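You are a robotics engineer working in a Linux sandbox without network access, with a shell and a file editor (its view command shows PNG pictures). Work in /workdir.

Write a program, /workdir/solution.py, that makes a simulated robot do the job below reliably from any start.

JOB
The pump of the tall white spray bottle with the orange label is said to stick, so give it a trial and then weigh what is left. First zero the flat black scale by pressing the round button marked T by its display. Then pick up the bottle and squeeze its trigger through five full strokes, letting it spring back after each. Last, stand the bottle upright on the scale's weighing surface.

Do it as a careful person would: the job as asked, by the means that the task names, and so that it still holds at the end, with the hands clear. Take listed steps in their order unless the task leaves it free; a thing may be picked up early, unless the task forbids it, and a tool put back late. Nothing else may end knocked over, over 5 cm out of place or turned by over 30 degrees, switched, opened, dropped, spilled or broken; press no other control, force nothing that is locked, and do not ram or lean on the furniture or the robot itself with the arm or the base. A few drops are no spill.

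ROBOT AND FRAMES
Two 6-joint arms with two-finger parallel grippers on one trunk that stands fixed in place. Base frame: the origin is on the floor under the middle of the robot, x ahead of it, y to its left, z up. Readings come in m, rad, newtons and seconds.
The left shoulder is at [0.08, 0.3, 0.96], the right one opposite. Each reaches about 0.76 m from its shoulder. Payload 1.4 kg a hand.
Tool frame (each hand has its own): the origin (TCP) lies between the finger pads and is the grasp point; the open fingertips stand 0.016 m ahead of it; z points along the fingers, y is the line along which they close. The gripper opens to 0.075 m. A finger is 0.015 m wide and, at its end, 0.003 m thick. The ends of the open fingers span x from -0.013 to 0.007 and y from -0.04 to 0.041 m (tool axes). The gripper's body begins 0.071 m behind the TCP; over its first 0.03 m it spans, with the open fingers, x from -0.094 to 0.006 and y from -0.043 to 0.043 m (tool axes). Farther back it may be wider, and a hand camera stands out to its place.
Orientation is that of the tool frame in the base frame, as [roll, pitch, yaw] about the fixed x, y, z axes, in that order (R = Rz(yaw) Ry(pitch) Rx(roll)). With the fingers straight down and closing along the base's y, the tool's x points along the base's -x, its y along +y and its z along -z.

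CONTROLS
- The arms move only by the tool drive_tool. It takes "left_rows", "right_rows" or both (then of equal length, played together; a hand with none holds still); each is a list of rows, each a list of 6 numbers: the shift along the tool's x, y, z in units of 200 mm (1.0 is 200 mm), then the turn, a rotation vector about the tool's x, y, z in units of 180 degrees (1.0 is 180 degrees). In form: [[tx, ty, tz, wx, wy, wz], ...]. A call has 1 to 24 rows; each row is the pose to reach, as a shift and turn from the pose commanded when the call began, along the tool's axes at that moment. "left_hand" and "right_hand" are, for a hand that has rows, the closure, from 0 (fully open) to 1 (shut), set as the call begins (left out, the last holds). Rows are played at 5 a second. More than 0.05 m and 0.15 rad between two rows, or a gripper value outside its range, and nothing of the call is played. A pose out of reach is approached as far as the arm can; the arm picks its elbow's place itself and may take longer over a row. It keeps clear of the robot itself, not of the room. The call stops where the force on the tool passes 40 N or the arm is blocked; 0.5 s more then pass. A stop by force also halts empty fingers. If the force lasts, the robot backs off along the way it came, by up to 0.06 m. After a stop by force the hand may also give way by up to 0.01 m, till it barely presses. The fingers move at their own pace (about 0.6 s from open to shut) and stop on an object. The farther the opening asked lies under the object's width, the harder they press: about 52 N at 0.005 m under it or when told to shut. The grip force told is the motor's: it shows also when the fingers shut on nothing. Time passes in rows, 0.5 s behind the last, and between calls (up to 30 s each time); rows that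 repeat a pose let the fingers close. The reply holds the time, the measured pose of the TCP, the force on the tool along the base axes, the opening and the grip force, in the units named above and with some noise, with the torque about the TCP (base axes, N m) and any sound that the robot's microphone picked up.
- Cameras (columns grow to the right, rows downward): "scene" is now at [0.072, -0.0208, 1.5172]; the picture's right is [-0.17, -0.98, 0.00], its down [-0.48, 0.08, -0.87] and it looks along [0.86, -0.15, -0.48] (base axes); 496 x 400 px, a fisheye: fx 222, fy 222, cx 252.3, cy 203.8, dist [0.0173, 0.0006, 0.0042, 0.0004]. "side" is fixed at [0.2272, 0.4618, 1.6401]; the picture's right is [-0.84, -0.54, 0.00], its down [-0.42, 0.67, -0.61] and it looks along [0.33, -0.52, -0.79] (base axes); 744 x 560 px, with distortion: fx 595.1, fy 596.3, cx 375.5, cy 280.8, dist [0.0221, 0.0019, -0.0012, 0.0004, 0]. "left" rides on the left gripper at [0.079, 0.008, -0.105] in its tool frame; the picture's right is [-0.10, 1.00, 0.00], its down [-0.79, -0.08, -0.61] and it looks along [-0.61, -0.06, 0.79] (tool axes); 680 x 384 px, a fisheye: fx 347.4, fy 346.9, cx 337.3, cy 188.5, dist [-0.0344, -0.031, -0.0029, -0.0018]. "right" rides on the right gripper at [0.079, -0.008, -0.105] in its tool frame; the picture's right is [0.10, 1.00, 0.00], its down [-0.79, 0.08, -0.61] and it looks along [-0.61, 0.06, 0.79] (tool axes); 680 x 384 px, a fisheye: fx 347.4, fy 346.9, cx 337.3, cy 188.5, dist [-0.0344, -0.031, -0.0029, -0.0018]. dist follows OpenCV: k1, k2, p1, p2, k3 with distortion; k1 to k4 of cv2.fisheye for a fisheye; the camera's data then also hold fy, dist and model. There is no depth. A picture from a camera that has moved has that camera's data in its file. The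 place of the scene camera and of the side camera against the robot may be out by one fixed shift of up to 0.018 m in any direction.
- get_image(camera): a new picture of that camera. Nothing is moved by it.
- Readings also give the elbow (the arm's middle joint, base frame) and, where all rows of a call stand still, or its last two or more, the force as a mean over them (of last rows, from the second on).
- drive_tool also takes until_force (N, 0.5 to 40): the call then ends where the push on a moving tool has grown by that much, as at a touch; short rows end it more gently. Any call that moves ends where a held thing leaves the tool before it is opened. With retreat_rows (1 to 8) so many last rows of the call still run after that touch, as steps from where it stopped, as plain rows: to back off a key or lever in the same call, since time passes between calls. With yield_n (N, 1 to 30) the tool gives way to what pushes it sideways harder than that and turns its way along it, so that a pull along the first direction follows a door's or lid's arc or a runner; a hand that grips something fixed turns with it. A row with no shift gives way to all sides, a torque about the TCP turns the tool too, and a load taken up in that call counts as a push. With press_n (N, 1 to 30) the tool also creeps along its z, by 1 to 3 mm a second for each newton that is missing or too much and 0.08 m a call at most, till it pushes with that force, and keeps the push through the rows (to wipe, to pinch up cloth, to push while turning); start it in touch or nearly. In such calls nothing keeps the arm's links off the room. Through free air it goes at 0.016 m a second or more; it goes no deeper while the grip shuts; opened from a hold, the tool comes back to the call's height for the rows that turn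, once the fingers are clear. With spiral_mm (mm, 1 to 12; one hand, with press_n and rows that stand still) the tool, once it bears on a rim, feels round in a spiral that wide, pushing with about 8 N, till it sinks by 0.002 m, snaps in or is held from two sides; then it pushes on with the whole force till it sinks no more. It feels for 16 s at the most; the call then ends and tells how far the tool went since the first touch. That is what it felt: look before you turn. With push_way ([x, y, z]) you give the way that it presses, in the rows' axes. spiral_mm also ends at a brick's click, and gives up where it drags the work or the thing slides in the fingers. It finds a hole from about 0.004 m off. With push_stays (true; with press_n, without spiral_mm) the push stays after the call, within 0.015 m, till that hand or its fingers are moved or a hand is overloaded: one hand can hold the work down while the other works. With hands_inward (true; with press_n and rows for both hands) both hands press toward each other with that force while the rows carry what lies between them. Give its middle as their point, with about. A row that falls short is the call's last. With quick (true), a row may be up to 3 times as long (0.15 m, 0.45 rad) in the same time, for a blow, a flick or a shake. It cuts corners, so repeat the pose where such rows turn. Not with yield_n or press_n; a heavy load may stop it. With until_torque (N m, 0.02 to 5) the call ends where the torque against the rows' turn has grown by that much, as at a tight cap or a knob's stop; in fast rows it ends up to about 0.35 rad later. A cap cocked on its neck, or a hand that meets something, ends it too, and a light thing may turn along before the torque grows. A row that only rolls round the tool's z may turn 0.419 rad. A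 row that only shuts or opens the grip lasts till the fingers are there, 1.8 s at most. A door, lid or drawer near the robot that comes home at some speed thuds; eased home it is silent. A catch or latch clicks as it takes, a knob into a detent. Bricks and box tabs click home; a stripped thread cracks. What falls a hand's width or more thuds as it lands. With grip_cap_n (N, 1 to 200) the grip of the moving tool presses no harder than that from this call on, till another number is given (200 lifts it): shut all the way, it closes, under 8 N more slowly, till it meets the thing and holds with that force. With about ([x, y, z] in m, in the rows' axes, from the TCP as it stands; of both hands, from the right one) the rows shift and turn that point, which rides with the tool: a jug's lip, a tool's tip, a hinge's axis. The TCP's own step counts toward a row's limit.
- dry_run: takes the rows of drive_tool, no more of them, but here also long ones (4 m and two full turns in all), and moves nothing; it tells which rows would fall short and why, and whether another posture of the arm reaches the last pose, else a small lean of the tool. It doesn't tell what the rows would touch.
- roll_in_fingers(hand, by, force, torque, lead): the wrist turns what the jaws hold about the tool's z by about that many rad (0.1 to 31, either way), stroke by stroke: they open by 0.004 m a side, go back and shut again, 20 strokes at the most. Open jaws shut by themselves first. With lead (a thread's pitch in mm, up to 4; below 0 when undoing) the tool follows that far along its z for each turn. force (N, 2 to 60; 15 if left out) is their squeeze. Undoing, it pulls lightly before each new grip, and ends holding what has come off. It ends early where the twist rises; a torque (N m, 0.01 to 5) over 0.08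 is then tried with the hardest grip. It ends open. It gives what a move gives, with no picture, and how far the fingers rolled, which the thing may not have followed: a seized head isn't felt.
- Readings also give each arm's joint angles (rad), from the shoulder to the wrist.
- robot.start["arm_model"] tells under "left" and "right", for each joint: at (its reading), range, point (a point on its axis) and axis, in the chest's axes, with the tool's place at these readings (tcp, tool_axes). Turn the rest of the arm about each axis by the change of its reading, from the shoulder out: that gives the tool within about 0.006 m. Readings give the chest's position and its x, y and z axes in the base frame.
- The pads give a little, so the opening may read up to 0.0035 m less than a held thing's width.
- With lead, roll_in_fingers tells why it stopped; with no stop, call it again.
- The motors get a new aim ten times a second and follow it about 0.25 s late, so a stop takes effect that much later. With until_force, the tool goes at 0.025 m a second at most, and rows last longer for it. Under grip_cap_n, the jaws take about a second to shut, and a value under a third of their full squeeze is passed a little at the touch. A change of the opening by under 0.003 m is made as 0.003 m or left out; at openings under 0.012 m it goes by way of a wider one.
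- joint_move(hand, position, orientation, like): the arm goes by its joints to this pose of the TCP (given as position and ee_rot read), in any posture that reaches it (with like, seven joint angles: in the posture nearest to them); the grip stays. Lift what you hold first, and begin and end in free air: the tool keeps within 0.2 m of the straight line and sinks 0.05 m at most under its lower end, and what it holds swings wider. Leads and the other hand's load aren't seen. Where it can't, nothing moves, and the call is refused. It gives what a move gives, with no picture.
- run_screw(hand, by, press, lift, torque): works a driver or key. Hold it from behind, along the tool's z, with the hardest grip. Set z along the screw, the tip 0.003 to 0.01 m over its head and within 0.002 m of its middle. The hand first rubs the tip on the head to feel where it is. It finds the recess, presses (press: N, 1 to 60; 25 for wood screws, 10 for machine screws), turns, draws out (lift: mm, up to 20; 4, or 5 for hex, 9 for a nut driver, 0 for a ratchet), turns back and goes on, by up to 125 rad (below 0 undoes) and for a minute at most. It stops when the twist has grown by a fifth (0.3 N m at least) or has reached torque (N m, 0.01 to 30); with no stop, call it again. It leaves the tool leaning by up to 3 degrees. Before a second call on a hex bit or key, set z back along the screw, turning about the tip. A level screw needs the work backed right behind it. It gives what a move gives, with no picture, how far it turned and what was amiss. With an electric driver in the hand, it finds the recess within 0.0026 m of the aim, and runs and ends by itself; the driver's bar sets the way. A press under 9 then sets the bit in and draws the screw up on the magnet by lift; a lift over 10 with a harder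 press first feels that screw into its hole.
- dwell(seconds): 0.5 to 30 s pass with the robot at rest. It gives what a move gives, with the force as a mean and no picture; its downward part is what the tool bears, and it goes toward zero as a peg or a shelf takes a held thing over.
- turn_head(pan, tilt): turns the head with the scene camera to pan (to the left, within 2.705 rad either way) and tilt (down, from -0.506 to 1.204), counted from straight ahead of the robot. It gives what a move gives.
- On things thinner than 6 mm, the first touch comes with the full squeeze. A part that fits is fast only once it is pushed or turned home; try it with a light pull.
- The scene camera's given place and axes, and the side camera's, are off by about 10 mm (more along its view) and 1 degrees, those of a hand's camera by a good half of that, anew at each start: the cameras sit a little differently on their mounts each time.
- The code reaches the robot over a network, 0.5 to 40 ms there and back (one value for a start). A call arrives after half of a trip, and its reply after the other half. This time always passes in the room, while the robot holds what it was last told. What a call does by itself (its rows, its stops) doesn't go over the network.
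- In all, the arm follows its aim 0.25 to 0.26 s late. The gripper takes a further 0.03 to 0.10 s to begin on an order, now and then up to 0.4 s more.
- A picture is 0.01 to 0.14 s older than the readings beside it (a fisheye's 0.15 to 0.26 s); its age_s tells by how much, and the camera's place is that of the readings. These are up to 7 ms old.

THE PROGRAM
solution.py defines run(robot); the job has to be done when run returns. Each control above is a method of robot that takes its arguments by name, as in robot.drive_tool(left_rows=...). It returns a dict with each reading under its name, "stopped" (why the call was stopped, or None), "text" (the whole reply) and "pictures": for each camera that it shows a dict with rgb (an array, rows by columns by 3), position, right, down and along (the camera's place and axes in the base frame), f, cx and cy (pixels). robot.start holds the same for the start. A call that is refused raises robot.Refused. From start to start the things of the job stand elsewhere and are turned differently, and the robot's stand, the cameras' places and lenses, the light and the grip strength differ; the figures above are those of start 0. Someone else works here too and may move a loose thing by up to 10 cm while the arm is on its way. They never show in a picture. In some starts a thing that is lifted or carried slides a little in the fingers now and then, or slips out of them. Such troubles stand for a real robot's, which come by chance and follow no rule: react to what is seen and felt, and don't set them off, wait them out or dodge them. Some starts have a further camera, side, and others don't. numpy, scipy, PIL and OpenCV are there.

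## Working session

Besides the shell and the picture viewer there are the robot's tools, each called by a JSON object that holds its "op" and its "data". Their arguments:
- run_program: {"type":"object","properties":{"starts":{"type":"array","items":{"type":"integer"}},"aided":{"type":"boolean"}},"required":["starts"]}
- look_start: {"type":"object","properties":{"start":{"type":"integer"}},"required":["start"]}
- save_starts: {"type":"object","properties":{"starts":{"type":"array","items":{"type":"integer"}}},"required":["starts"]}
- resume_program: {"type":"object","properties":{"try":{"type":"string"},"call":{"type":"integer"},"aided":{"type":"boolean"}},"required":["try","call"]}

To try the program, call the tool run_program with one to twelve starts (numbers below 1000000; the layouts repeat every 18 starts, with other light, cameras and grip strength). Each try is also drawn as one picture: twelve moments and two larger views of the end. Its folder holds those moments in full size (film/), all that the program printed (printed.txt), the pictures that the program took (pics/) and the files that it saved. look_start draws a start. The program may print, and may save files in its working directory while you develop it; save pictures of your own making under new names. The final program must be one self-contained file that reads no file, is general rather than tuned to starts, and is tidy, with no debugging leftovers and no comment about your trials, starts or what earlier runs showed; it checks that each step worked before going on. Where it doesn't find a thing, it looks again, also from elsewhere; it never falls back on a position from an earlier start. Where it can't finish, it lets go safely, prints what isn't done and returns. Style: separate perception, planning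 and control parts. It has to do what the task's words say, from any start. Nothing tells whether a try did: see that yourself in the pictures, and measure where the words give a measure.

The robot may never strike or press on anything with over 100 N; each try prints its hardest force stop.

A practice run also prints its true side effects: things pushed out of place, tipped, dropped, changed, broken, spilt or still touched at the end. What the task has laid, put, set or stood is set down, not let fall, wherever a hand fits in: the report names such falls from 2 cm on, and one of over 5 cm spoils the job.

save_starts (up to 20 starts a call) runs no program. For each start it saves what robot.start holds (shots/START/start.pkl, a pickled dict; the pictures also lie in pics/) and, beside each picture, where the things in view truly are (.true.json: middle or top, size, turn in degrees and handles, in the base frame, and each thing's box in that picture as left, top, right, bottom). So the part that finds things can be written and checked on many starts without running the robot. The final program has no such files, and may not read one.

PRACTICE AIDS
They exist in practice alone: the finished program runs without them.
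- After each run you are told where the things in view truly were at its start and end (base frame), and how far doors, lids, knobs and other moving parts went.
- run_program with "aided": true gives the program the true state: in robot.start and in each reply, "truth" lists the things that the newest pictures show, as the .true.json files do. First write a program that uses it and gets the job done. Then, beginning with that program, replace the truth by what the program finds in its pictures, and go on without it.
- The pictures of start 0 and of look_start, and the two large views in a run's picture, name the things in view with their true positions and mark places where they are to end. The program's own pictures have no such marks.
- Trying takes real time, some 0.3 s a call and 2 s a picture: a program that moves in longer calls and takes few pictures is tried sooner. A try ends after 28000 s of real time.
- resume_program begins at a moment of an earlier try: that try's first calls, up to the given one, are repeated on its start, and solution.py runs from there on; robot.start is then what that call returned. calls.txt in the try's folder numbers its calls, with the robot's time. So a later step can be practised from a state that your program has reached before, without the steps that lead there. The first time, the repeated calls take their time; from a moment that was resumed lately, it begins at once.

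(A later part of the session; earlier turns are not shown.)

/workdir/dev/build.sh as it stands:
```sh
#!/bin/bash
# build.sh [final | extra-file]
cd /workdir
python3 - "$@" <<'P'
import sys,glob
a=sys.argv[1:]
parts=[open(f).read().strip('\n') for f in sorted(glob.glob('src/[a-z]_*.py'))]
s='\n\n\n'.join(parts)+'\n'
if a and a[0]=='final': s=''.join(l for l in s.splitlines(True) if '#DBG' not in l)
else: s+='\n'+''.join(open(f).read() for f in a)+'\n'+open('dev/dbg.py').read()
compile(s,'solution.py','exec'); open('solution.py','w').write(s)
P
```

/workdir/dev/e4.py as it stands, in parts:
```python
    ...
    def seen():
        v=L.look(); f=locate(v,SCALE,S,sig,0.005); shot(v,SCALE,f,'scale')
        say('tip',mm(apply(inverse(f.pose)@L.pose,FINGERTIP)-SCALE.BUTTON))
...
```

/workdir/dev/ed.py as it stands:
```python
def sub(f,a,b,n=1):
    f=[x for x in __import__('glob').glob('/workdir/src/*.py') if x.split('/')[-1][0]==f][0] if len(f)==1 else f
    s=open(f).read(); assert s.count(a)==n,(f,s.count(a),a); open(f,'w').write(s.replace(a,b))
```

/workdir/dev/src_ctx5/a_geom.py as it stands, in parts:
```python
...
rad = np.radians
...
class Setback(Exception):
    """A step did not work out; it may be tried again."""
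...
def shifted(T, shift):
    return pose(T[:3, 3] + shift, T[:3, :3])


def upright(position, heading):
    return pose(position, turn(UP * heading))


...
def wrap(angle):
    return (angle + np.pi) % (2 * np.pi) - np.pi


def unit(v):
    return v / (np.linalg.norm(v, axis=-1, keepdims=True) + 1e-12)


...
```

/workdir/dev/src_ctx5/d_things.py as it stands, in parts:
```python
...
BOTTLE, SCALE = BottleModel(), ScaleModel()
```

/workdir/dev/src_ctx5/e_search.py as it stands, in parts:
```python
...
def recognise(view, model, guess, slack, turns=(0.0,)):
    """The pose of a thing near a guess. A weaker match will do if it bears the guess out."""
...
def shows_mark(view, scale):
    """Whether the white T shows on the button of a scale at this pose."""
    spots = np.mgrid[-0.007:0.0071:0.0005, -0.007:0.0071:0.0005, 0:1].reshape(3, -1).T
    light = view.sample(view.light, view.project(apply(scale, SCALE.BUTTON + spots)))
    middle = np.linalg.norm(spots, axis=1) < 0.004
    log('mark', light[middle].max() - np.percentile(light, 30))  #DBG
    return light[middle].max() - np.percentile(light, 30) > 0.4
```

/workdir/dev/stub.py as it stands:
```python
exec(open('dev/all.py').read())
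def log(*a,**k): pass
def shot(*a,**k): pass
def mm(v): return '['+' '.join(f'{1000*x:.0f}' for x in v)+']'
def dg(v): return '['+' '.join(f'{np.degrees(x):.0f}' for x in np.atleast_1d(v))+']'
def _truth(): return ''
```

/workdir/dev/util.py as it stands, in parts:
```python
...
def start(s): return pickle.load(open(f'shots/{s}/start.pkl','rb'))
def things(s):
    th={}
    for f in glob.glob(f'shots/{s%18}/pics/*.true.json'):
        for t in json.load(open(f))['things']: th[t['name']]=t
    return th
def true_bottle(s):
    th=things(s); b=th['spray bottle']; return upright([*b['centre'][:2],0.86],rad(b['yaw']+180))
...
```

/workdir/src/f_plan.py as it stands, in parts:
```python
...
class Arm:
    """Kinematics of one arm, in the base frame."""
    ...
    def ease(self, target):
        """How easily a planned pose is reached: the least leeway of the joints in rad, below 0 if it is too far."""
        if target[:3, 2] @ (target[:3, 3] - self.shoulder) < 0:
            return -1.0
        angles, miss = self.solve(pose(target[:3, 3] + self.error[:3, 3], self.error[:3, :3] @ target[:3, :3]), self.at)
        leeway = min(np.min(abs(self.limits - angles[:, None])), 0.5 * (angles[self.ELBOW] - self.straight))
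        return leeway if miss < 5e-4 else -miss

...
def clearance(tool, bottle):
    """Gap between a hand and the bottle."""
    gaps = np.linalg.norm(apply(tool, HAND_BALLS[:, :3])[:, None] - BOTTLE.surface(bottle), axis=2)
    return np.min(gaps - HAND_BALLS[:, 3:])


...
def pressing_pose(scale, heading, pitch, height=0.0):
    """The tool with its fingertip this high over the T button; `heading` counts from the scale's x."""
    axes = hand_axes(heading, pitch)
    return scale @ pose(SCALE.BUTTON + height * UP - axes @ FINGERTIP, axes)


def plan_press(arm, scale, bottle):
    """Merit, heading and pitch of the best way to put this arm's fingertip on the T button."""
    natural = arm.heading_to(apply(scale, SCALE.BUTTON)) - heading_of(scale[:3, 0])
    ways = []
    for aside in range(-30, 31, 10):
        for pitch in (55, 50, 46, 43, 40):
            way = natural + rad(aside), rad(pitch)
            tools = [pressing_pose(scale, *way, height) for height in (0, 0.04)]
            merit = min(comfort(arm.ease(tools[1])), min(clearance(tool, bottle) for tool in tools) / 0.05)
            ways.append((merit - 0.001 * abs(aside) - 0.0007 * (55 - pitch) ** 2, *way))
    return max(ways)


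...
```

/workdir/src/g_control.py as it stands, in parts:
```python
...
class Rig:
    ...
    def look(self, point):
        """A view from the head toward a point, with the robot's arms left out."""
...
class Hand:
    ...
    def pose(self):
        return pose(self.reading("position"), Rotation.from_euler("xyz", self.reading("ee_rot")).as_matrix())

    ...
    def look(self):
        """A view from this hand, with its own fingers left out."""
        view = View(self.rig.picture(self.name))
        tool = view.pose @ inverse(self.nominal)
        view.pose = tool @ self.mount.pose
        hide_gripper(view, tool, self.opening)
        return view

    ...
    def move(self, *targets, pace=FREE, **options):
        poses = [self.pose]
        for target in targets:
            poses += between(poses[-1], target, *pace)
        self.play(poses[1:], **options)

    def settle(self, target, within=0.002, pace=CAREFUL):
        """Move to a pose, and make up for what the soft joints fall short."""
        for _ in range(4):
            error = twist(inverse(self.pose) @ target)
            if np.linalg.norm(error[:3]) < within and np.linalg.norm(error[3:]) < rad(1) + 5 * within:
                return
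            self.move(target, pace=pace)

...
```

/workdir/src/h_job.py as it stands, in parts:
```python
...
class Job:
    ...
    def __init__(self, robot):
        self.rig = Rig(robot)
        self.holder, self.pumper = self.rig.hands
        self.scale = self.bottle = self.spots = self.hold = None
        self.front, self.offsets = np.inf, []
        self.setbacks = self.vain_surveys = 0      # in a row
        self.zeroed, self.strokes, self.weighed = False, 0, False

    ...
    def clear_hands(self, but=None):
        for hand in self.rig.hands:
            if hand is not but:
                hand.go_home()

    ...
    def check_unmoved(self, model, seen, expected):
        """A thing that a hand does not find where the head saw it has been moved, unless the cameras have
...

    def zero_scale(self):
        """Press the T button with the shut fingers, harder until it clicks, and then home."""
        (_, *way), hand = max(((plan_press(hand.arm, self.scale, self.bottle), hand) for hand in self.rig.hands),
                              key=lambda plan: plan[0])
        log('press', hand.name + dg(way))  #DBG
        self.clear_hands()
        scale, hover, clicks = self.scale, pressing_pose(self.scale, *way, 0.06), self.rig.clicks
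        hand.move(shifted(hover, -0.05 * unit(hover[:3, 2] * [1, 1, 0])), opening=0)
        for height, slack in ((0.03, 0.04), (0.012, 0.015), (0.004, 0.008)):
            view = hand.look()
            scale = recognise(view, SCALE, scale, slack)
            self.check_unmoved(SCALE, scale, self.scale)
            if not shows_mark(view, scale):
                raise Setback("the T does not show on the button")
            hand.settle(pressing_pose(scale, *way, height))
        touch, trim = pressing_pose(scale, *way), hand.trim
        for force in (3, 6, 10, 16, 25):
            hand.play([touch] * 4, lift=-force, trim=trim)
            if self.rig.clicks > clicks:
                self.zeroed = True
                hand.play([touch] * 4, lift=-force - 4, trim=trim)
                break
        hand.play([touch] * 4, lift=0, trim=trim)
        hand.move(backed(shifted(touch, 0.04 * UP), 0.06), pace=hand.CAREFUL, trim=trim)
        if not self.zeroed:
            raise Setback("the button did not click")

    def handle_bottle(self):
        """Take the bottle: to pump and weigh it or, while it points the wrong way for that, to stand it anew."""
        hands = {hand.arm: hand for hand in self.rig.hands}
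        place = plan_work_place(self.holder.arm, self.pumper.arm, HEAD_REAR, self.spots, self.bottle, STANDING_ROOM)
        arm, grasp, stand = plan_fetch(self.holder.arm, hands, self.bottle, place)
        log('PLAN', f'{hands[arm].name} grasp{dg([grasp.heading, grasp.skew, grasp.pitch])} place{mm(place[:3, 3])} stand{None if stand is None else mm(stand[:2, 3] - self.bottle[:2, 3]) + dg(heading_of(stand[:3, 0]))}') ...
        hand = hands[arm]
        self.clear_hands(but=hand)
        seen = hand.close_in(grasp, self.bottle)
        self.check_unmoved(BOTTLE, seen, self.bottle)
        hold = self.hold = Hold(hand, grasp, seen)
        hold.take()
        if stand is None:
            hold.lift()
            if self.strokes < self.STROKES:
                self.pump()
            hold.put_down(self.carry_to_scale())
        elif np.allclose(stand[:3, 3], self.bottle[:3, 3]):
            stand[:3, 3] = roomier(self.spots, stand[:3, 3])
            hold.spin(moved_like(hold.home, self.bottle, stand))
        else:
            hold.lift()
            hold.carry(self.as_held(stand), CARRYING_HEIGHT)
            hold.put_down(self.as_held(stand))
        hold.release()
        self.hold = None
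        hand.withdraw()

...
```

```bash
cd /workdir && python3 - <<'E'
exec(open('dev/ed.py').read())
sub('f','''def plan_press(arm, scale, bottle):
    """Merit, heading and pitch of the best way to put this arm's fingertip on the T button."""
''','''def plan_press(arm, scale, bottle, tried):
    """Merit, heading and pitch of the best way to put this arm's fingertip on the T button. Headings near those
    that were `tried` before count for less."""
''')
sub('f','''            ways.append((merit - 0.001 * abs(aside)''','''            merit *= 0.7 ** sum(abs(wrap(way[0] - heading)) < rad(15) for heading in tried if merit > 0)
            ways.append((merit - 0.001 * abs(aside)''')
sub('h','''        self.front, self.offsets = np.inf, []
''','''        self.front, self.offsets, self.presses = np.inf, [], []
''')
s=open('src/h_job.py').read()
a=s.index('    def zero_scale(self):'); b=s.index('        touch, trim = pressing_pose')
s=s[:a]+'''    def zero_scale(self):
        """Press the T button with the shut fingers, harder until it clicks, and then home."""
        plans = {hand: plan_press(hand.arm, self.scale, self.bottle, self.presses) for hand in self.rig.hands}
        hand = max(plans, key=plans.get)
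        way, clicks = plans[hand][1:], self.rig.clicks
        self.presses.append(way[0])
        log('press', hand.name + dg(way))  #DBG
        self.clear_hands()
        scale = self.hover_over_button(hand, way)
        for height in (0.012, 0.004):
            hand.settle(pressing_pose(scale, *way, height))
'''+s[b:]
s=s.replace('''    def handle_bottle(self):''','''    def hover_over_button(self, hand, way):
        """Bring the fingertip over the button with the T, looking on the way. Gives the scale's pose as last seen."""
        scale, high = self.scale, pressing_pose(self.scale, *way, 0.06)
        hand.move(shifted(high, -0.05 * unit(high[:3, 2] * [1, 1, 0])), opening=0)
        for slack in (0.04, 0.015, 0.015, 0.015):
            view = hand.look()
            scale = recognise(view, SCALE, scale, slack)
            self.check_unmoved(SCALE, scale, self.scale)
            if not shows_mark(view, scale):
                raise Setback("the T does not show on the button")
            hover = pressing_pose(scale, *way, 0.03)
            if np.linalg.norm((hover - hand.pose)[:3, 3]) < 0.008:
                return scale
            hand.settle(hover)
        raise Setback("the fingertip did not come over the button")

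    def handle_bottle(self):''')
open('src/h_job.py','w').write(s)
E
cat > dev/t31.py <<'E'
exec(open('dev/stub.py').read())
for s in (0,8,11,13,14,17):
    st=start(s); ch=pose(st['chest position'],np.transpose(st['chest axes']))
    A={h:Arm(st['arm_model'][h],ch) for h in('left','right')}
    sc=upright([*things(s)['parts scale']['centre'][:2],0.878],0); b=true_bottle(s); tried=[]; out=[]
    for k in range(9):
        P={h:plan_press(A[h],sc,b,tried) for h in A}; h=max(P,key=P.get); way=P[h][1:]; tried.append(way[0])
        tools=[pressing_pose(sc,*way,z) for z in (0,0.04)]
        out.append(f"{h[0]}{dg(way)}e{A[h].ease(tools[1]):.2f}c{1000*min(clearance(t,b) for t in tools):.0f}")
    print(s,*out)
E
python3 dev/t31.py; dev/build.sh
```

```text
0 l[-57 40]e0.51c48 l[-37 40]e0.59c35 l[-57 43]e0.46c43 l[-37 40]e0.59c35 l[-57 43]e0.46c43 l[-17 40]e0.59c23 l[3 55]e0.19c12 l[-37 43]e0.54c30 l[-57 46]e0.41c38
8 l[-27 46]e0.50c189 l[-7 46]e0.47c182 l[-47 46]e0.46c200 r[35 43]e0.37c164 r[15 40]e0.39c177 r[55 40]e0.38c121 l[-27 50]e0.42c184 l[-7 50]e0.39c180 l[-47 46]e0.46c200
11 l[-60 46]e0.57c53 l[-40 40]e0.72c50 l[-60 50]e0.51c45 l[-20 40]e0.72c37 l[-40 40]e0.72c50 r[18 50]e0.37c24 l[0 55]e0.44c23 l[-60 50]e0.51c45 l[-20 43]e0.68c33
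13 l[-57 40]e0.51c25 l[-57 40]e0.51c25 l[-27 55]e0.30c7 l[-27 55]e0.30c7 l[-57 43]e0.46c21 l[-27 55]e0.30c7 l[-27 55]e0.30c7 l[-27 55]e0.30c7 l[-27 55]e0.30c7
14 r[33 50]e0.52c153 l[-34 50]e0.50c180 r[13 50]e0.49c168 r[53 50]e0.48c111 l[-14 50]e0.47c177 l[-54 50]e0.46c188 r[33 50]e0.52c153 l[-34 50]e0.50c180 r[13 50]e0.49c168
17 l[-25 43]e0.37c61 l[-5 40]e0.39c53 l[-45 40]e0.38c74 l[-25 43]e0.37c61 l[-5 43]e0.32c48 l[-45 43]e0.31c72 r[32 40]e0.18c31 l[-25 43]e0.37c61 l[-5 43]e0.32c48
```

```bash
cd /workdir && ls && cat dev/build.sh && wc -l src/*.py && cat src/f_plan.py
```

```text
crop.py
dev
mont.py
pics
runs
shots
solution.py
src
start0
summ.py
v
#!/bin/bash
# build.sh [final | extra-file]
cd /workdir
python3 - "$@" <<'P'
import sys,glob
a=sys.argv[1:]
parts=[open(f).read().strip('\n') for f in sorted(glob.glob('src/[a-z]_*.py'))]
s='\n\n\n'.join(parts)+'\n'
if a and a[0]=='final': s=''.join(l for l in s.splitlines(True) if '#DBG' not in l)
else: s+='\n'+''.join(open(f).read() for f in a)+'\n'+open('dev/dbg.py').read()
compile(s,'solution.py','exec'); open('solution.py','w').write(s)
P
   89 src/a_geom.py
  190 src/b_view.py
   39 src/c_models.py
  162 src/d_things.py
  195 src/e_search.py
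  245 src/f_plan.py
  285 src/g_control.py
  269 src/h_job.py
 1474 total
# ======================================================================== planning

class Arm:
    """Kinematics of one arm, in the base frame."""
    ELBOW = 2
    STIFFNESS = np.array([80, 80, 80, 10, 10, 10])      # N m per rad
    STICKING = 0.035                                    # rad that an aim can change by before its joint follows

    def __init__(self, model, chest):
        self.used = [i for i, axis in enumerate(model["axis"]) if np.linalg.norm(axis) > 0.5]
        self.at, self.limits = np.array(model["at"])[self.used], np.array(model["range"])[self.used]
        self.points = apply(chest, np.array(model["point"])[self.used])
        self.axes = unit(np.array(model["axis"])[self.used]) @ chest[:3, :3].T
        self.tool = chest @ pose(model["tcp"], Rotation.from_matrix(np.transpose(model["tool_axes"])).as_matrix())
        self.shoulder = self.points[1]
        upper, fore = np.diff(self.points[1:4], axis=0)
        self.straight = self.at[self.ELBOW] - np.arccos(unit(upper) @ unit(fore))
        self.error = np.eye(4)

    def forward(self, angles):
        """The tool's pose, its change with each joint (6 x 6), and a point on each joint."""
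        T, points, axes = np.eye(4), [], []
        for point, axis, R in zip(self.points, self.axes, turn(self.axes * (angles - self.at)[:, None])):
            points.append(apply(T, point))
            axes.append(T[:3, :3] @ axis)
            T = T @ pose(point - R @ point, R)
        T = T @ self.tool
        return T, np.c_[np.cross(axes, T[:3, 3] - points), axes].T, np.array(points)

    def solve(self, target, angles):
        """Joint angles for a pose, sought from these, and by how much they miss it."""
        weights = np.repeat([1, 0.2], 3)
        for _ in range(25):
            T, J, _ = self.forward(angles)
            error = weights * np.r_[target[:3, 3] - T[:3, 3], turn_vector(target[:3, :3] @ T[:3, :3].T)]
            if np.linalg.norm(error) < 2e-5:
                break
            J = J * weights[:, None]
            urge = J.T @ error
            J[:, np.where(urge > 0, angles >= self.limits[:, 1], angles <= self.limits[:, 0])] = 0
            step = np.linalg.solve(J.T @ J + 2e-5 * np.eye(6), J.T @ error)
            angles = np.clip(angles + step * min(1, 0.5 / (abs(step).max() + 1e-9)), *self.limits.T)
        return angles, np.linalg.norm(error)

    def note_error(self, planned, needed):
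        """Keep how a planned tool pose differs from the readings that it turned out to need."""
        self.error = pose(np.clip((needed - planned)[:3, 3], -0.04, 0.04), needed[:3, :3] @ planned[:3, :3].T)

    def ease(self, target):
        """How easily a planned pose is reached: the least leeway of the joints in rad, below 0 if it is too far."""
        if target[:3, 2] @ (target[:3, 3] - self.shoulder) < 0:
            return -1.0
        angles, miss = self.solve(pose(target[:3, 3] + self.error[:3, 3], self.error[:3, :3] @ target[:3, :3]), self.at)
        leeway = min(np.min(abs(self.limits - angles[:, None])), 0.5 * (angles[self.ELBOW] - self.straight))
        return leeway if miss < 5e-4 else -miss

    def effort(self, angles, lift):
        """How far the joints' aims must lead them for the tool to push upward with this force."""
        return self.forward(angles)[1][2] * lift / self.STIFFNESS

    def from_above(self, aims):
        """Joint aims for a loaded arm that lead it a little higher and then let it sink to the last one. Friction
        then bears part of the load, and the tool comes to rest nearer to its command."""
        boost = np.clip(self.effort(aims[-1], 6), -self.STICKING, self.STICKING)
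        return [aim + boost for aim in aims] + [aims[-1] + share * boost for share in (1, 0.7, 0.4, 0.15, 0)]

    def heading_to(self, point):
        return heading_of(point - self.shoulder)


# Balls that cover a hand with shut fingers: x, y, z in the tool frame, and radius.
HAND_BALLS = np.array([(0, 0, 4, 14), (-15, 0, -22, 27), (-18, -38, -62, 30), (-18, 38, -62, 30), (-68, -38, -62, 30),
                       (-68, 38, -62, 30), (-44, 0, -110, 50), (-60, 0, -170, 60), (-44, 0, -240, 50),
                       (30, 0, -105, 22), (82, 0, -108, 28)]) / 1000
FINGERTIP = np.array([0.005, 0, 0.015])
WIDEST, STANDOFF = 0.075, 0.12


def backed(tool, distance):
    return tool @ pose((0, 0, -distance))


def clearance(tool, bottle):
    """Gap between a hand and the bottle."""
    gaps = np.linalg.norm(apply(tool, HAND_BALLS[:, :3])[:, None] - BOTTLE.surface(bottle), axis=2)
    return np.min(gaps - HAND_BALLS[:, 3:])


class Grasp:
    """A grasp with the fingers closing level, in the bottle's frame: where, from which side, the opening before it,
    the width held, and whether it is on the head's flat faces, which turn square to the fingers."""

    def __init__(self, point, heading, opening, width, flat, pitch=0.0, skew=0.0):
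        self.point, self.heading, self.opening, self.width = np.array(point), heading, opening, width
        self.flat, self.pitch, self.skew = flat, pitch, skew
        self.tool = pose(point, hand_axes(heading + skew, pitch))

    def varied(self, pitch, skew=0.0):
        return Grasp(self.point, self.heading, self.opening, self.width, self.flat, pitch, skew)

    def merit(self, arm, bottle):
        tool = bottle @ self.tool
        ease = arm.ease(tool)
        return comfort(min(ease, arm.ease(backed(tool, STANDOFF)) + 0.12) if ease > 0 else ease)


HEAD_REAR = Grasp((-0.005, 0, 0.251), 0.0, WIDEST, 0.024, True, rad(-10))
HEAD_FRONT = Grasp((0.011, 0, 0.252), np.pi, WIDEST, 0.024, True)
COLLAR_RIGHT = Grasp((0, -0.004, 0.195), np.pi / 2, 0.049, 0.032, False)
COLLAR_LEFT = Grasp((0, 0.004, 0.195), -np.pi / 2, 0.049, 0.032, False)
TRIGGER_PINCH = Grasp((0.0145, -0.004, 0.2015), np.pi / 2, WIDEST, 0.052, False, rad(-8))
# By how many steps of 10 degrees a grasp may be askew. At the collar, the head's rear end is in the way on one side.
SKEWS = {HEAD_REAR: range(-2, 3), HEAD_FRONT: range(-2, 3), COLLAR_RIGHT: (0, 1), COLLAR_LEFT: (-1, 0)}
CARRYING_HEIGHT, PUMPING_HEIGHT = 0.03, 0.07
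STANDING_ROOM, PUMPING_ROOM, SHORT_WAY = 0.075, 0.06, 0.025


def comfort(ease):
    """A merit of up to 1 for the leeway of an arm's joints."""
    return np.tanh(ease / 0.3) if ease > 0 else ease - 0.5


def plan_work_place(holder, pumper, grasp, spots, bottle, room_needed):
    """Where on the bench, and which way round, one arm best lifts the bottle for the other to work its trigger."""
    points, rooms = spots
    costs = 20 * np.maximum(0, room_needed - rooms) + 0.3 * np.linalg.norm(points - bottle[:3, 3], axis=1)
    middle = (holder.shoulder + pumper.shoulder) / 2
    tried, ways = [], []
    for i in np.argsort(costs + np.linalg.norm(points - middle, axis=1)):
        if len(tried) < 25 and all(np.linalg.norm(points[i] - other) > 0.019 for other in tried):
            tried.append(points[i])
            for aside in rad([0, -10, -20]):
                place = upright(points[i], holder.heading_to(points[i]) + aside)
                raised = shifted(place, PUMPING_HEIGHT * UP)
                ways.append((min(grasp.merit(holder, raised), TRIGGER_PINCH.merit(pumper, raised)) - costs[i], place))
    return max(ways, key=lambda way: way[0])[1]


def roomier(spots, point):
    """A point a short way from this one with more room to turn the bottle in."""
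    points, rooms = spots
    distances = np.linalg.norm(points - point, axis=1)
    best = np.argmax(np.minimum(rooms, STANDING_ROOM) - 0.3 * distances - (distances > SHORT_WAY))
    return points[best] if distances[best] < SHORT_WAY else point


def plan_fetch(holder, arms, bottle, place):
    """The next step toward the holder's grasp on the head from the rear: arm, grasp, and the pose to stand the bottle
    at for a new grasp (None if this one is the last). Any grasp turns the bottle on the spot; only one on the head
    also carries it to the work place."""
    step, step_cost, carrying_cost, skew_cost = rad(10), 0.12, 0.04, 0.07
    stands = [[upright(site[:3, 3], heading_of(bottle[:3, 0]) + k * step) for k in range(36)]
              for site in (bottle, place)]
    moves, ends = [], []
    for arm, kind, pitch in product(arms, SKEWS, rad([0, -10])):
        square = np.array([[kind.varied(pitch).merit(arm, stand) for stand in row] for row in stands])
        for skew in SKEWS[kind]:
            grasp, take = kind.varied(pitch, skew * step), np.roll(square, -skew, 1) - skew_cost * abs(skew)
            moves.append((arm, grasp, take, square if kind.flat else take))
            if arm is holder and kind is HEAD_REAR:
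                ends.append((take + 0.1 * min(0, pitch / HEAD_REAR.pitch - 1), grasp))
    worth = np.max([take for take, _ in ends], 0)
    best = worth[0, 0], holder, max(ends, key=lambda end: end[0][0, 0])[1], None
    for _ in range(3):
        known = worth
        for arm, grasp, take, give in moves:
            ways = np.minimum(give, known) + 0.03 * (give + known - 2)
            crossing = carrying_cost if grasp.flat else np.inf
            onward = np.maximum(ways.max(1), ways.max(1)[::-1] - crossing)
            gain = np.minimum(take, onward[:, None]) + 0.03 * (take + onward[:, None] - 2) - step_cost
            worth = np.maximum(worth, gain)
            if gain[0, 0] > best[0]:
                site, k = np.unravel_index(np.argmax(ways - [[0], [crossing]]), ways.shape)
                best = gain[0, 0], arm, grasp, stands[site][k]
    return best[1:]


def plan_standing(arm, scale, held):
    """The bottle's best pose on the scale's weighing surface, for an arm that holds it so."""
    places = [scale @ upright(SCALE.PAN, angle) for angle in rad(np.arange(-180, 180, 10))]
    return max(places, key=lambda place: comfort(arm.ease(shifted(place, 0.05 * UP) @ inverse(held))))


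def pressing_pose(scale, heading, pitch, height=0.0):
    """The tool with its fingertip this high over the T button; `heading` counts from the scale's x."""
    axes = hand_axes(heading, pitch)
    return scale @ pose(SCALE.BUTTON + height * UP - axes @ FINGERTIP, axes)


def plan_press(arm, scale, bottle, tried):
    """Merit, heading and pitch of the best way to put this arm's fingertip on the T button. Headings near those
    that were `tried` before count for less."""
    natural = arm.heading_to(apply(scale, SCALE.BUTTON)) - heading_of(scale[:3, 0])
    ways = []
    for aside in range(-30, 31, 10):
        for pitch in (55, 50, 46, 43, 40):
            way = natural + rad(aside), rad(pitch)
            tools = [pressing_pose(scale, *way, height) for height in (0, 0.04)]
            merit = min(comfort(arm.ease(tools[1])), min(clearance(tool, bottle) for tool in tools) / 0.05)
            merit *= 0.7 ** sum(abs(wrap(way[0] - heading)) < rad(15) for heading in tried if merit > 0)
            ways.append((merit - 0.001 * abs(aside) - 0.0007 * (55 - pitch) ** 2, *way))
    return max(ways)


def viewing_pose(arm, point, low=False):
    """The tool where its camera shows what stands at a point of the bench or, looking low, lies around it."""
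    heading = arm.heading_to(point)
    nearest, pitch = (0.24, 52) if low else (0.2, 35)
    tools = [pose(point + 0.21 * UP - distance * hand_axes(heading, 0)[:, 2], hand_axes(heading, rad(pitch)))
             for distance in nearest + np.arange(0, 0.25, 0.02)]
    return max(tools, key=lambda tool: min(arm.ease(tool), 0.3))


def lookout_pose(arm, point):
    """The tool where its camera shows the bench all around a point, from above and well clear of it."""
    heading = arm.heading_to(point)
    return pose(arm.shoulder + 0.27 * hand_axes(heading, 0)[:, 2] + 0.15 * UP, hand_axes(heading, rad(47)))


def divided(a, b, step, angle, timing=lambda s: s):
    """Poses from one pose to another, in steps that are on average no longer than these."""
    d = twist(inverse(a) @ b)
    count = max(1, int(np.ceil(max(np.linalg.norm(d[:3]) / step, np.linalg.norm(d[3:]) / angle))))
    return [a @ untwist(d * timing(s)) for s in np.arange(1, count + 1) / count]


def between(a, b, step, angle):
    """The same, setting off and arriving gently."""
    return divided(a, b, step / 1.5, angle / 1.5, lambda s: s * s * (3 - 2 * s))


def around(a, b, centre):
    """Way points from one tool pose to another that keep their distance from an upright axis."""
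    first, last = a[:3, 3] - centre, b[:3, 3] - centre
    sweep = wrap(heading_of(last) - heading_of(first))
    back = upright(centre, -sweep) @ pose(-centre) @ b
    count = int(abs(sweep) / rad(25)) + 1
    return [upright(centre, s * sweep) @ pose(-centre) @ a @ untwist(s * twist(inverse(a) @ back))
            for s in np.arange(1, count + 1) / count]


def moved_like(T, start, end):
    """A pose, moved and turned about the vertical as much as from `start` to `end`."""
    angle = heading_of(end[:3, 0]) - heading_of(start[:3, 0])
    return pose(T[:3, 3] + end[:3, 3] - start[:3, 3], turn(UP * angle) @ T[:3, :3])
```

```bash
cd /workdir && cat src/h_job.py && cat dev/t31.py
```

```text
# ======================================================================== the job

class Job:
    """The steps of the job and how far they have got. `scale`, `bottle` and `spots` are as the head last saw them."""
    STROKES = 5
    MOST_STEPS, MOST_SETBACKS, MOST_VAIN_SURVEYS = 30, 10, 3
    ALL_ROUND = rad(np.arange(0, 360, 45))
    LEVELS = np.array([0.18, 0.1, 0.02])    # how far below the shoulders the scale is sought

    def __init__(self, robot):
        self.rig = Rig(robot)
        self.holder, self.pumper = self.rig.hands
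        self.scale = self.bottle = self.spots = self.hold = None
        self.front, self.offsets, self.presses = np.inf, [], []
        self.setbacks = self.vain_surveys = 0      # in a row
        self.zeroed, self.strokes, self.weighed = False, 0, False

    def undone(self):
        steps = {"zeroing the scale": self.zeroed,
                 f"{self.STROKES - self.strokes} strokes of the trigger": self.strokes == self.STROKES,
                 "standing the bottle on the scale": self.weighed}
        return [step for step, done in steps.items() if not done]

    def work(self):
        """Take step after step until the job is done, or too many have failed in a row."""
        for _ in range(self.MOST_STEPS):
            self.setbacks = 0 if self.attempt(self.advance) else self.setbacks + 1
            if self.setbacks:
                self.let_go()
            if not self.undone() or self.setbacks == self.MOST_SETBACKS or self.vain_surveys == self.MOST_VAIN_SURVEYS:
                break
        self.attempt(self.clear_hands)

    def advance(self):
        """Look at how things stand, and take the next step."""
        self.survey()
        if not self.zeroed:
            self.zero_scale()
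        elif self.strokes == self.STROKES and self.is_on_scale():
            self.weighed = True
        else:
            self.handle_bottle()

    def clear_hands(self, but=None):
        for hand in self.rig.hands:
            if hand is not but:
                hand.go_home()

    def overviews(self):
        """Views of the bench: from the head, turned several ways, then from each hand."""
        ahead = (self.holder.arm.shoulder + self.pumper.arm.shoulder) / 2 + [0.57, -0.05, -0.06]
        for aside in (0.0, -0.25, 0.25):
            self.clear_hands()
            yield self.rig.look(ahead + [0, aside, 0])
        for aside, hand in product((-0.1, 0.1), self.rig.hands):
            self.clear_hands()
            hand.move(lookout_pose(hand.arm, ahead + [0, aside, 0]))
            yield hand.look()

    def survey(self):
        """Find the scale, the bottle and bare bench; look from elsewhere if one of them does not show."""
        if self.scale is None:
            self.clear_hands()
            for hand in self.rig.hands:
                hand.calibrate()
        scale, heights = Fit(None), self.holder.arm.shoulder[2] - self.LEVELS
        for view in self.overviews():
            scale = max(scale, search_scale(view, heights), key=lambda fit: fit.match)
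            scale.pose is None or shot(view, SCALE, scale, 'scenescale')  #DBG
            if scale.match < SCALE.least_match:
                continue
            self.scale = levelled(scale.pose)
            for fit in search_bottle(view, self.scale[2, 3] - SCALE.HEIGHT)[:3]:
                shot(view, BOTTLE, fit, 'scenebottle')  #DBG
                try:
                    self.bottle = self.confirm(on_its_base(view, self.scale, levelled(fit.pose)))
                except Setback:
                    continue
                self.front = min(self.front, self.scale[0, 3] - SCALE.HALF[0], self.bottle[0, 3] - 0.015)
                self.spots, self.vain_surveys = free_spots(view, self.scale, self.bottle, self.front), 0
                return
        self.vain_surveys += 1
        raise Setback("the scale was not found" if self.scale is None else "the bottle was not found standing")

    def confirm(self, bottle):
        """Check from close by that the bottle is at a place, and which way it points."""
        hand = min(self.rig.hands, key=lambda hand: np.linalg.norm(hand.arm.shoulder - bottle[:3, 3]))
        self.clear_hands(but=hand)
        seen = recognise(hand.inspect(bottle[:3, 3]), BOTTLE, bottle, 0.03, self.ALL_ROUND)
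        if np.linalg.norm(displacement(BOTTLE, seen, bottle)) > 0.08:
            raise Setback("the bottle is elsewhere")
        return upright(bottle[:3, 3], heading_of(seen[:3, 0]))

    def check_unmoved(self, model, seen, expected):
        """A thing that a hand does not find where the head saw it has been moved, unless the cameras have
        disagreed by as much before."""
        offset = displacement(model, seen, expected)
        usual = np.linalg.norm(offset) < 0.04 or any(np.linalg.norm(offset - old) < 0.02 for old in self.offsets)
        self.offsets.append(offset)
        log('offset', mm(offset))  #DBG
        if not usual:
            raise Setback(f"the {model.name} has been moved")

    def zero_scale(self):
        """Press the T button with the shut fingers, harder until it clicks, and then home."""
        plans = {hand: plan_press(hand.arm, self.scale, self.bottle, self.presses) for hand in self.rig.hands}
        hand = max(plans, key=plans.get)
        way, clicks = plans[hand][1:], self.rig.clicks
        self.presses.append(way[0])
        log('press', hand.name + dg(way))  #DBG
        self.clear_hands()
        scale = self.hover_over_button(hand, way)
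        for height in (0.012, 0.004):
            hand.settle(pressing_pose(scale, *way, height))
        touch, trim = pressing_pose(scale, *way), hand.trim
        for force in (3, 6, 10, 16, 25):
            hand.play([touch] * 4, lift=-force, trim=trim)
            if self.rig.clicks > clicks:
                self.zeroed = True
                hand.play([touch] * 4, lift=-force - 4, trim=trim)
                break
        hand.play([touch] * 4, lift=0, trim=trim)
        hand.move(backed(shifted(touch, 0.04 * UP), 0.06), pace=hand.CAREFUL, trim=trim)
        if not self.zeroed:
            raise Setback("the button did not click")

    def hover_over_button(self, hand, way):
        """Bring the fingertip over the button with the T, looking on the way. Gives the scale's pose as last seen."""
        scale, high = self.scale, pressing_pose(self.scale, *way, 0.06)
        hand.move(shifted(high, -0.05 * unit(high[:3, 2] * [1, 1, 0])), opening=0)
        for slack in (0.04, 0.015, 0.015, 0.015):
            view = hand.look()
            scale = recognise(view, SCALE, scale, slack)
            self.check_unmoved(SCALE, scale, self.scale)
            if not shows_mark(view, scale):
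                raise Setback("the T does not show on the button")
            hover = pressing_pose(scale, *way, 0.03)
            if np.linalg.norm((hover - hand.pose)[:3, 3]) < 0.008:
                return scale
            hand.settle(hover)
        raise Setback("the fingertip did not come over the button")

    def handle_bottle(self):
        """Take the bottle: to pump and weigh it or, while it points the wrong way for that, to stand it anew."""
        hands = {hand.arm: hand for hand in self.rig.hands}
        place = plan_work_place(self.holder.arm, self.pumper.arm, HEAD_REAR, self.spots, self.bottle, STANDING_ROOM)
        arm, grasp, stand = plan_fetch(self.holder.arm, hands, self.bottle, place)
        log('PLAN', f'{hands[arm].name} grasp{dg([grasp.heading, grasp.skew, grasp.pitch])} place{mm(place[:3, 3])} stand{None if stand is None else mm(stand[:2, 3] - self.bottle[:2, 3]) + dg(heading_of(stand[:3, 0]))}')  #DBG
        hand = hands[arm]
        self.clear_hands(but=hand)
        seen = hand.close_in(grasp, self.bottle)
        self.check_unmoved(BOTTLE, seen, self.bottle)
        hold = self.hold = Hold(hand, grasp, seen)
        hold.take()
        if stand is None:
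            hold.lift()
            if self.strokes < self.STROKES:
                self.pump()
            hold.put_down(self.carry_to_scale())
        elif np.allclose(stand[:3, 3], self.bottle[:3, 3]):
            stand[:3, 3] = roomier(self.spots, stand[:3, 3])
            hold.spin(moved_like(hold.home, self.bottle, stand))
        else:
            hold.lift()
            hold.carry(self.as_held(stand), CARRYING_HEIGHT)
            hold.put_down(self.as_held(stand))
        hold.release()
        self.hold = None
        hand.withdraw()

    def as_held(self, place):
        """A pose of the bottle that the head sees, as the readings of the holding arm will give it."""
        T = moved_like(self.hold.home, self.bottle, place)
        T[:2, 3] = place[:2, 3] + np.clip((T - place)[:2, 3], -0.03, 0.03)
        return T

    def pump(self):
        """Hold the bottle up; with the free hand, pinch its trigger against its collar and let it go again."""
        hand, hold = self.pumper, self.hold
        place = plan_work_place(hold.hand.arm, hand.arm, hold.grasp.varied(hold.grasp.pitch), self.spots, self.bottle,
                                PUMPING_ROOM)
        log('PLAN', f'pump {mm(place[:3, 3])}{dg(heading_of(place[:3, 0]))}')  #DBG
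        hold.carry(self.as_held(place), CARRYING_HEIGHT)
        hold.carry(self.as_held(place), PUMPING_HEIGHT)
        bottle = hand.close_in(TRIGGER_PINCH, shifted(place, PUMPING_HEIGHT * UP))
        hanging = (hold.hand.pose - bottle)[2, 3]
        while self.strokes < self.STROKES:
            hold.feel()
            clicks = self.rig.clicks
            hand.grip(0)
            full = self.rig.clicks > clicks or self.see_trigger(bottle)[1] > rad(19)
            self.strokes += full
            log('STROKE', f'{self.strokes} {hand.opening} {self.rig.clicks - clicks}')  #DBG
            hand.grip(WIDEST)
            if not full:
                raise Setback("the trigger did not go through a full stroke")
            bottle = self.await_trigger(bottle)
            hold.check_slide((hold.hand.pose - bottle)[2, 3] - hanging)
            hand.settle(bottle @ TRIGGER_PINCH.tool)
        hand.withdraw()
        hand.go_home()

    def see_trigger(self, bottle):
        """The bottle's pose, and by how much its trigger is pulled."""
        view = self.pumper.look()
        bottle = recognise(view, BOTTLE, bottle, 0.008)
        log('tcp in bottle', mm((inverse(bottle) @ self.pumper.pose)[:3, 3]))  #DBG
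        return bottle, trigger_pull(view, bottle)

    def await_trigger(self, bottle):
        """Wait until the trigger is seen to have sprung back. Gives the bottle's pose."""
        for _ in range(4):
            self.rig.ask("dwell", seconds=0.5)
            self.hold.feel()
            bottle, pull = self.see_trigger(bottle)
            if pull < rad(5):
                return bottle
        raise Setback("the trigger did not spring back")

    def carry_to_scale(self):
        """Bring the bottle over the weighing surface, with the free hand looking on. Gives the pose to stand it at."""
        hold = self.hold
        stand = plan_standing(hold.hand.arm, self.scale, hold.held)
        on_scale, stand = inverse(self.scale) @ stand, self.as_held(stand)
        hold.carry(stand, CARRYING_HEIGHT)
        for _ in range(4):
            view = self.pumper.inspect(apply(self.scale, SCALE.PAN), low=True)
            bottle = recognise(view, BOTTLE, hold.bottle, 0.04)
            view.hide(BOTTLE.surface(bottle))
            goal = recognise(view, SCALE, self.scale, 0.05) @ on_scale
            stand = hold.bottle @ inverse(bottle) @ goal
            log('off', mm((inverse(goal) @ bottle)[:3, 3]) + dg(turn_vector((inverse(goal) @ bottle)[:3, :3])))  #DBG
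            if np.linalg.norm((inverse(goal) @ bottle)[:2, 3]) < 0.012:
                return stand
            hold.carry(stand, 0.02)
        raise Setback("the bottle did not come over the weighing surface")

    def is_on_scale(self):
        if np.linalg.norm((inverse(self.scale) @ self.bottle)[:2, 3]) > SCALE.HALF[0]:
            return False
        self.clear_hands(but=self.holder)
        view = self.holder.inspect(self.bottle[:3, 3], low=True)
        bottle = recognise(view, BOTTLE, self.bottle, 0.04)
        view.hide(BOTTLE.surface(bottle))
        return stands_on_pan(recognise(view, SCALE, self.scale, 0.04), bottle)

    def let_go(self):
        """After a setback: stand a lifted bottle on a safe place, and draw both hands back."""
        hold, self.hold = self.hold, None
        steps = [hand.withdraw for hand in self.rig.hands if hold is None or hand is not hold.hand]
        if hold is not None:
            steps += [hold.put_back, hold.release, hold.hand.withdraw]
        for step in steps:
            self.attempt(step)

    def attempt(self, step):
        try:
            step()
            return True
        except (Setback, self.rig.robot.Refused) as setback:
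            print(f"Setback: {setback}")
            log('SETBACK', setback)  #DBG
            return False


def run(robot):
    job = Job(robot)
    job.work()
    print("Not done: " + ", ".join(job.undone()) if job.undone() else "Done.")
exec(open('dev/stub.py').read())
for s in (0,8,11,13,14,17):
    st=start(s); ch=pose(st['chest position'],np.transpose(st['chest axes']))
    A={h:Arm(st['arm_model'][h],ch) for h in('left','right')}
    sc=upright([*things(s)['parts scale']['centre'][:2],0.878],0); b=true_bottle(s); tried=[]; out=[]
    for k in range(9):
        P={h:plan_press(A[h],sc,b,tried) for h in A}; h=max(P,key=P.get); way=P[h][1:]; tried.append(way[0])
        tools=[pressing_pose(sc,*way,z) for z in (0,0.04)]
        out.append(f"{h[0]}{dg(way)}e{A[h].ease(tools[1]):.2f}c{1000*min(clearance(t,b) for t in tools):.0f}")
    print(s,*out)
```

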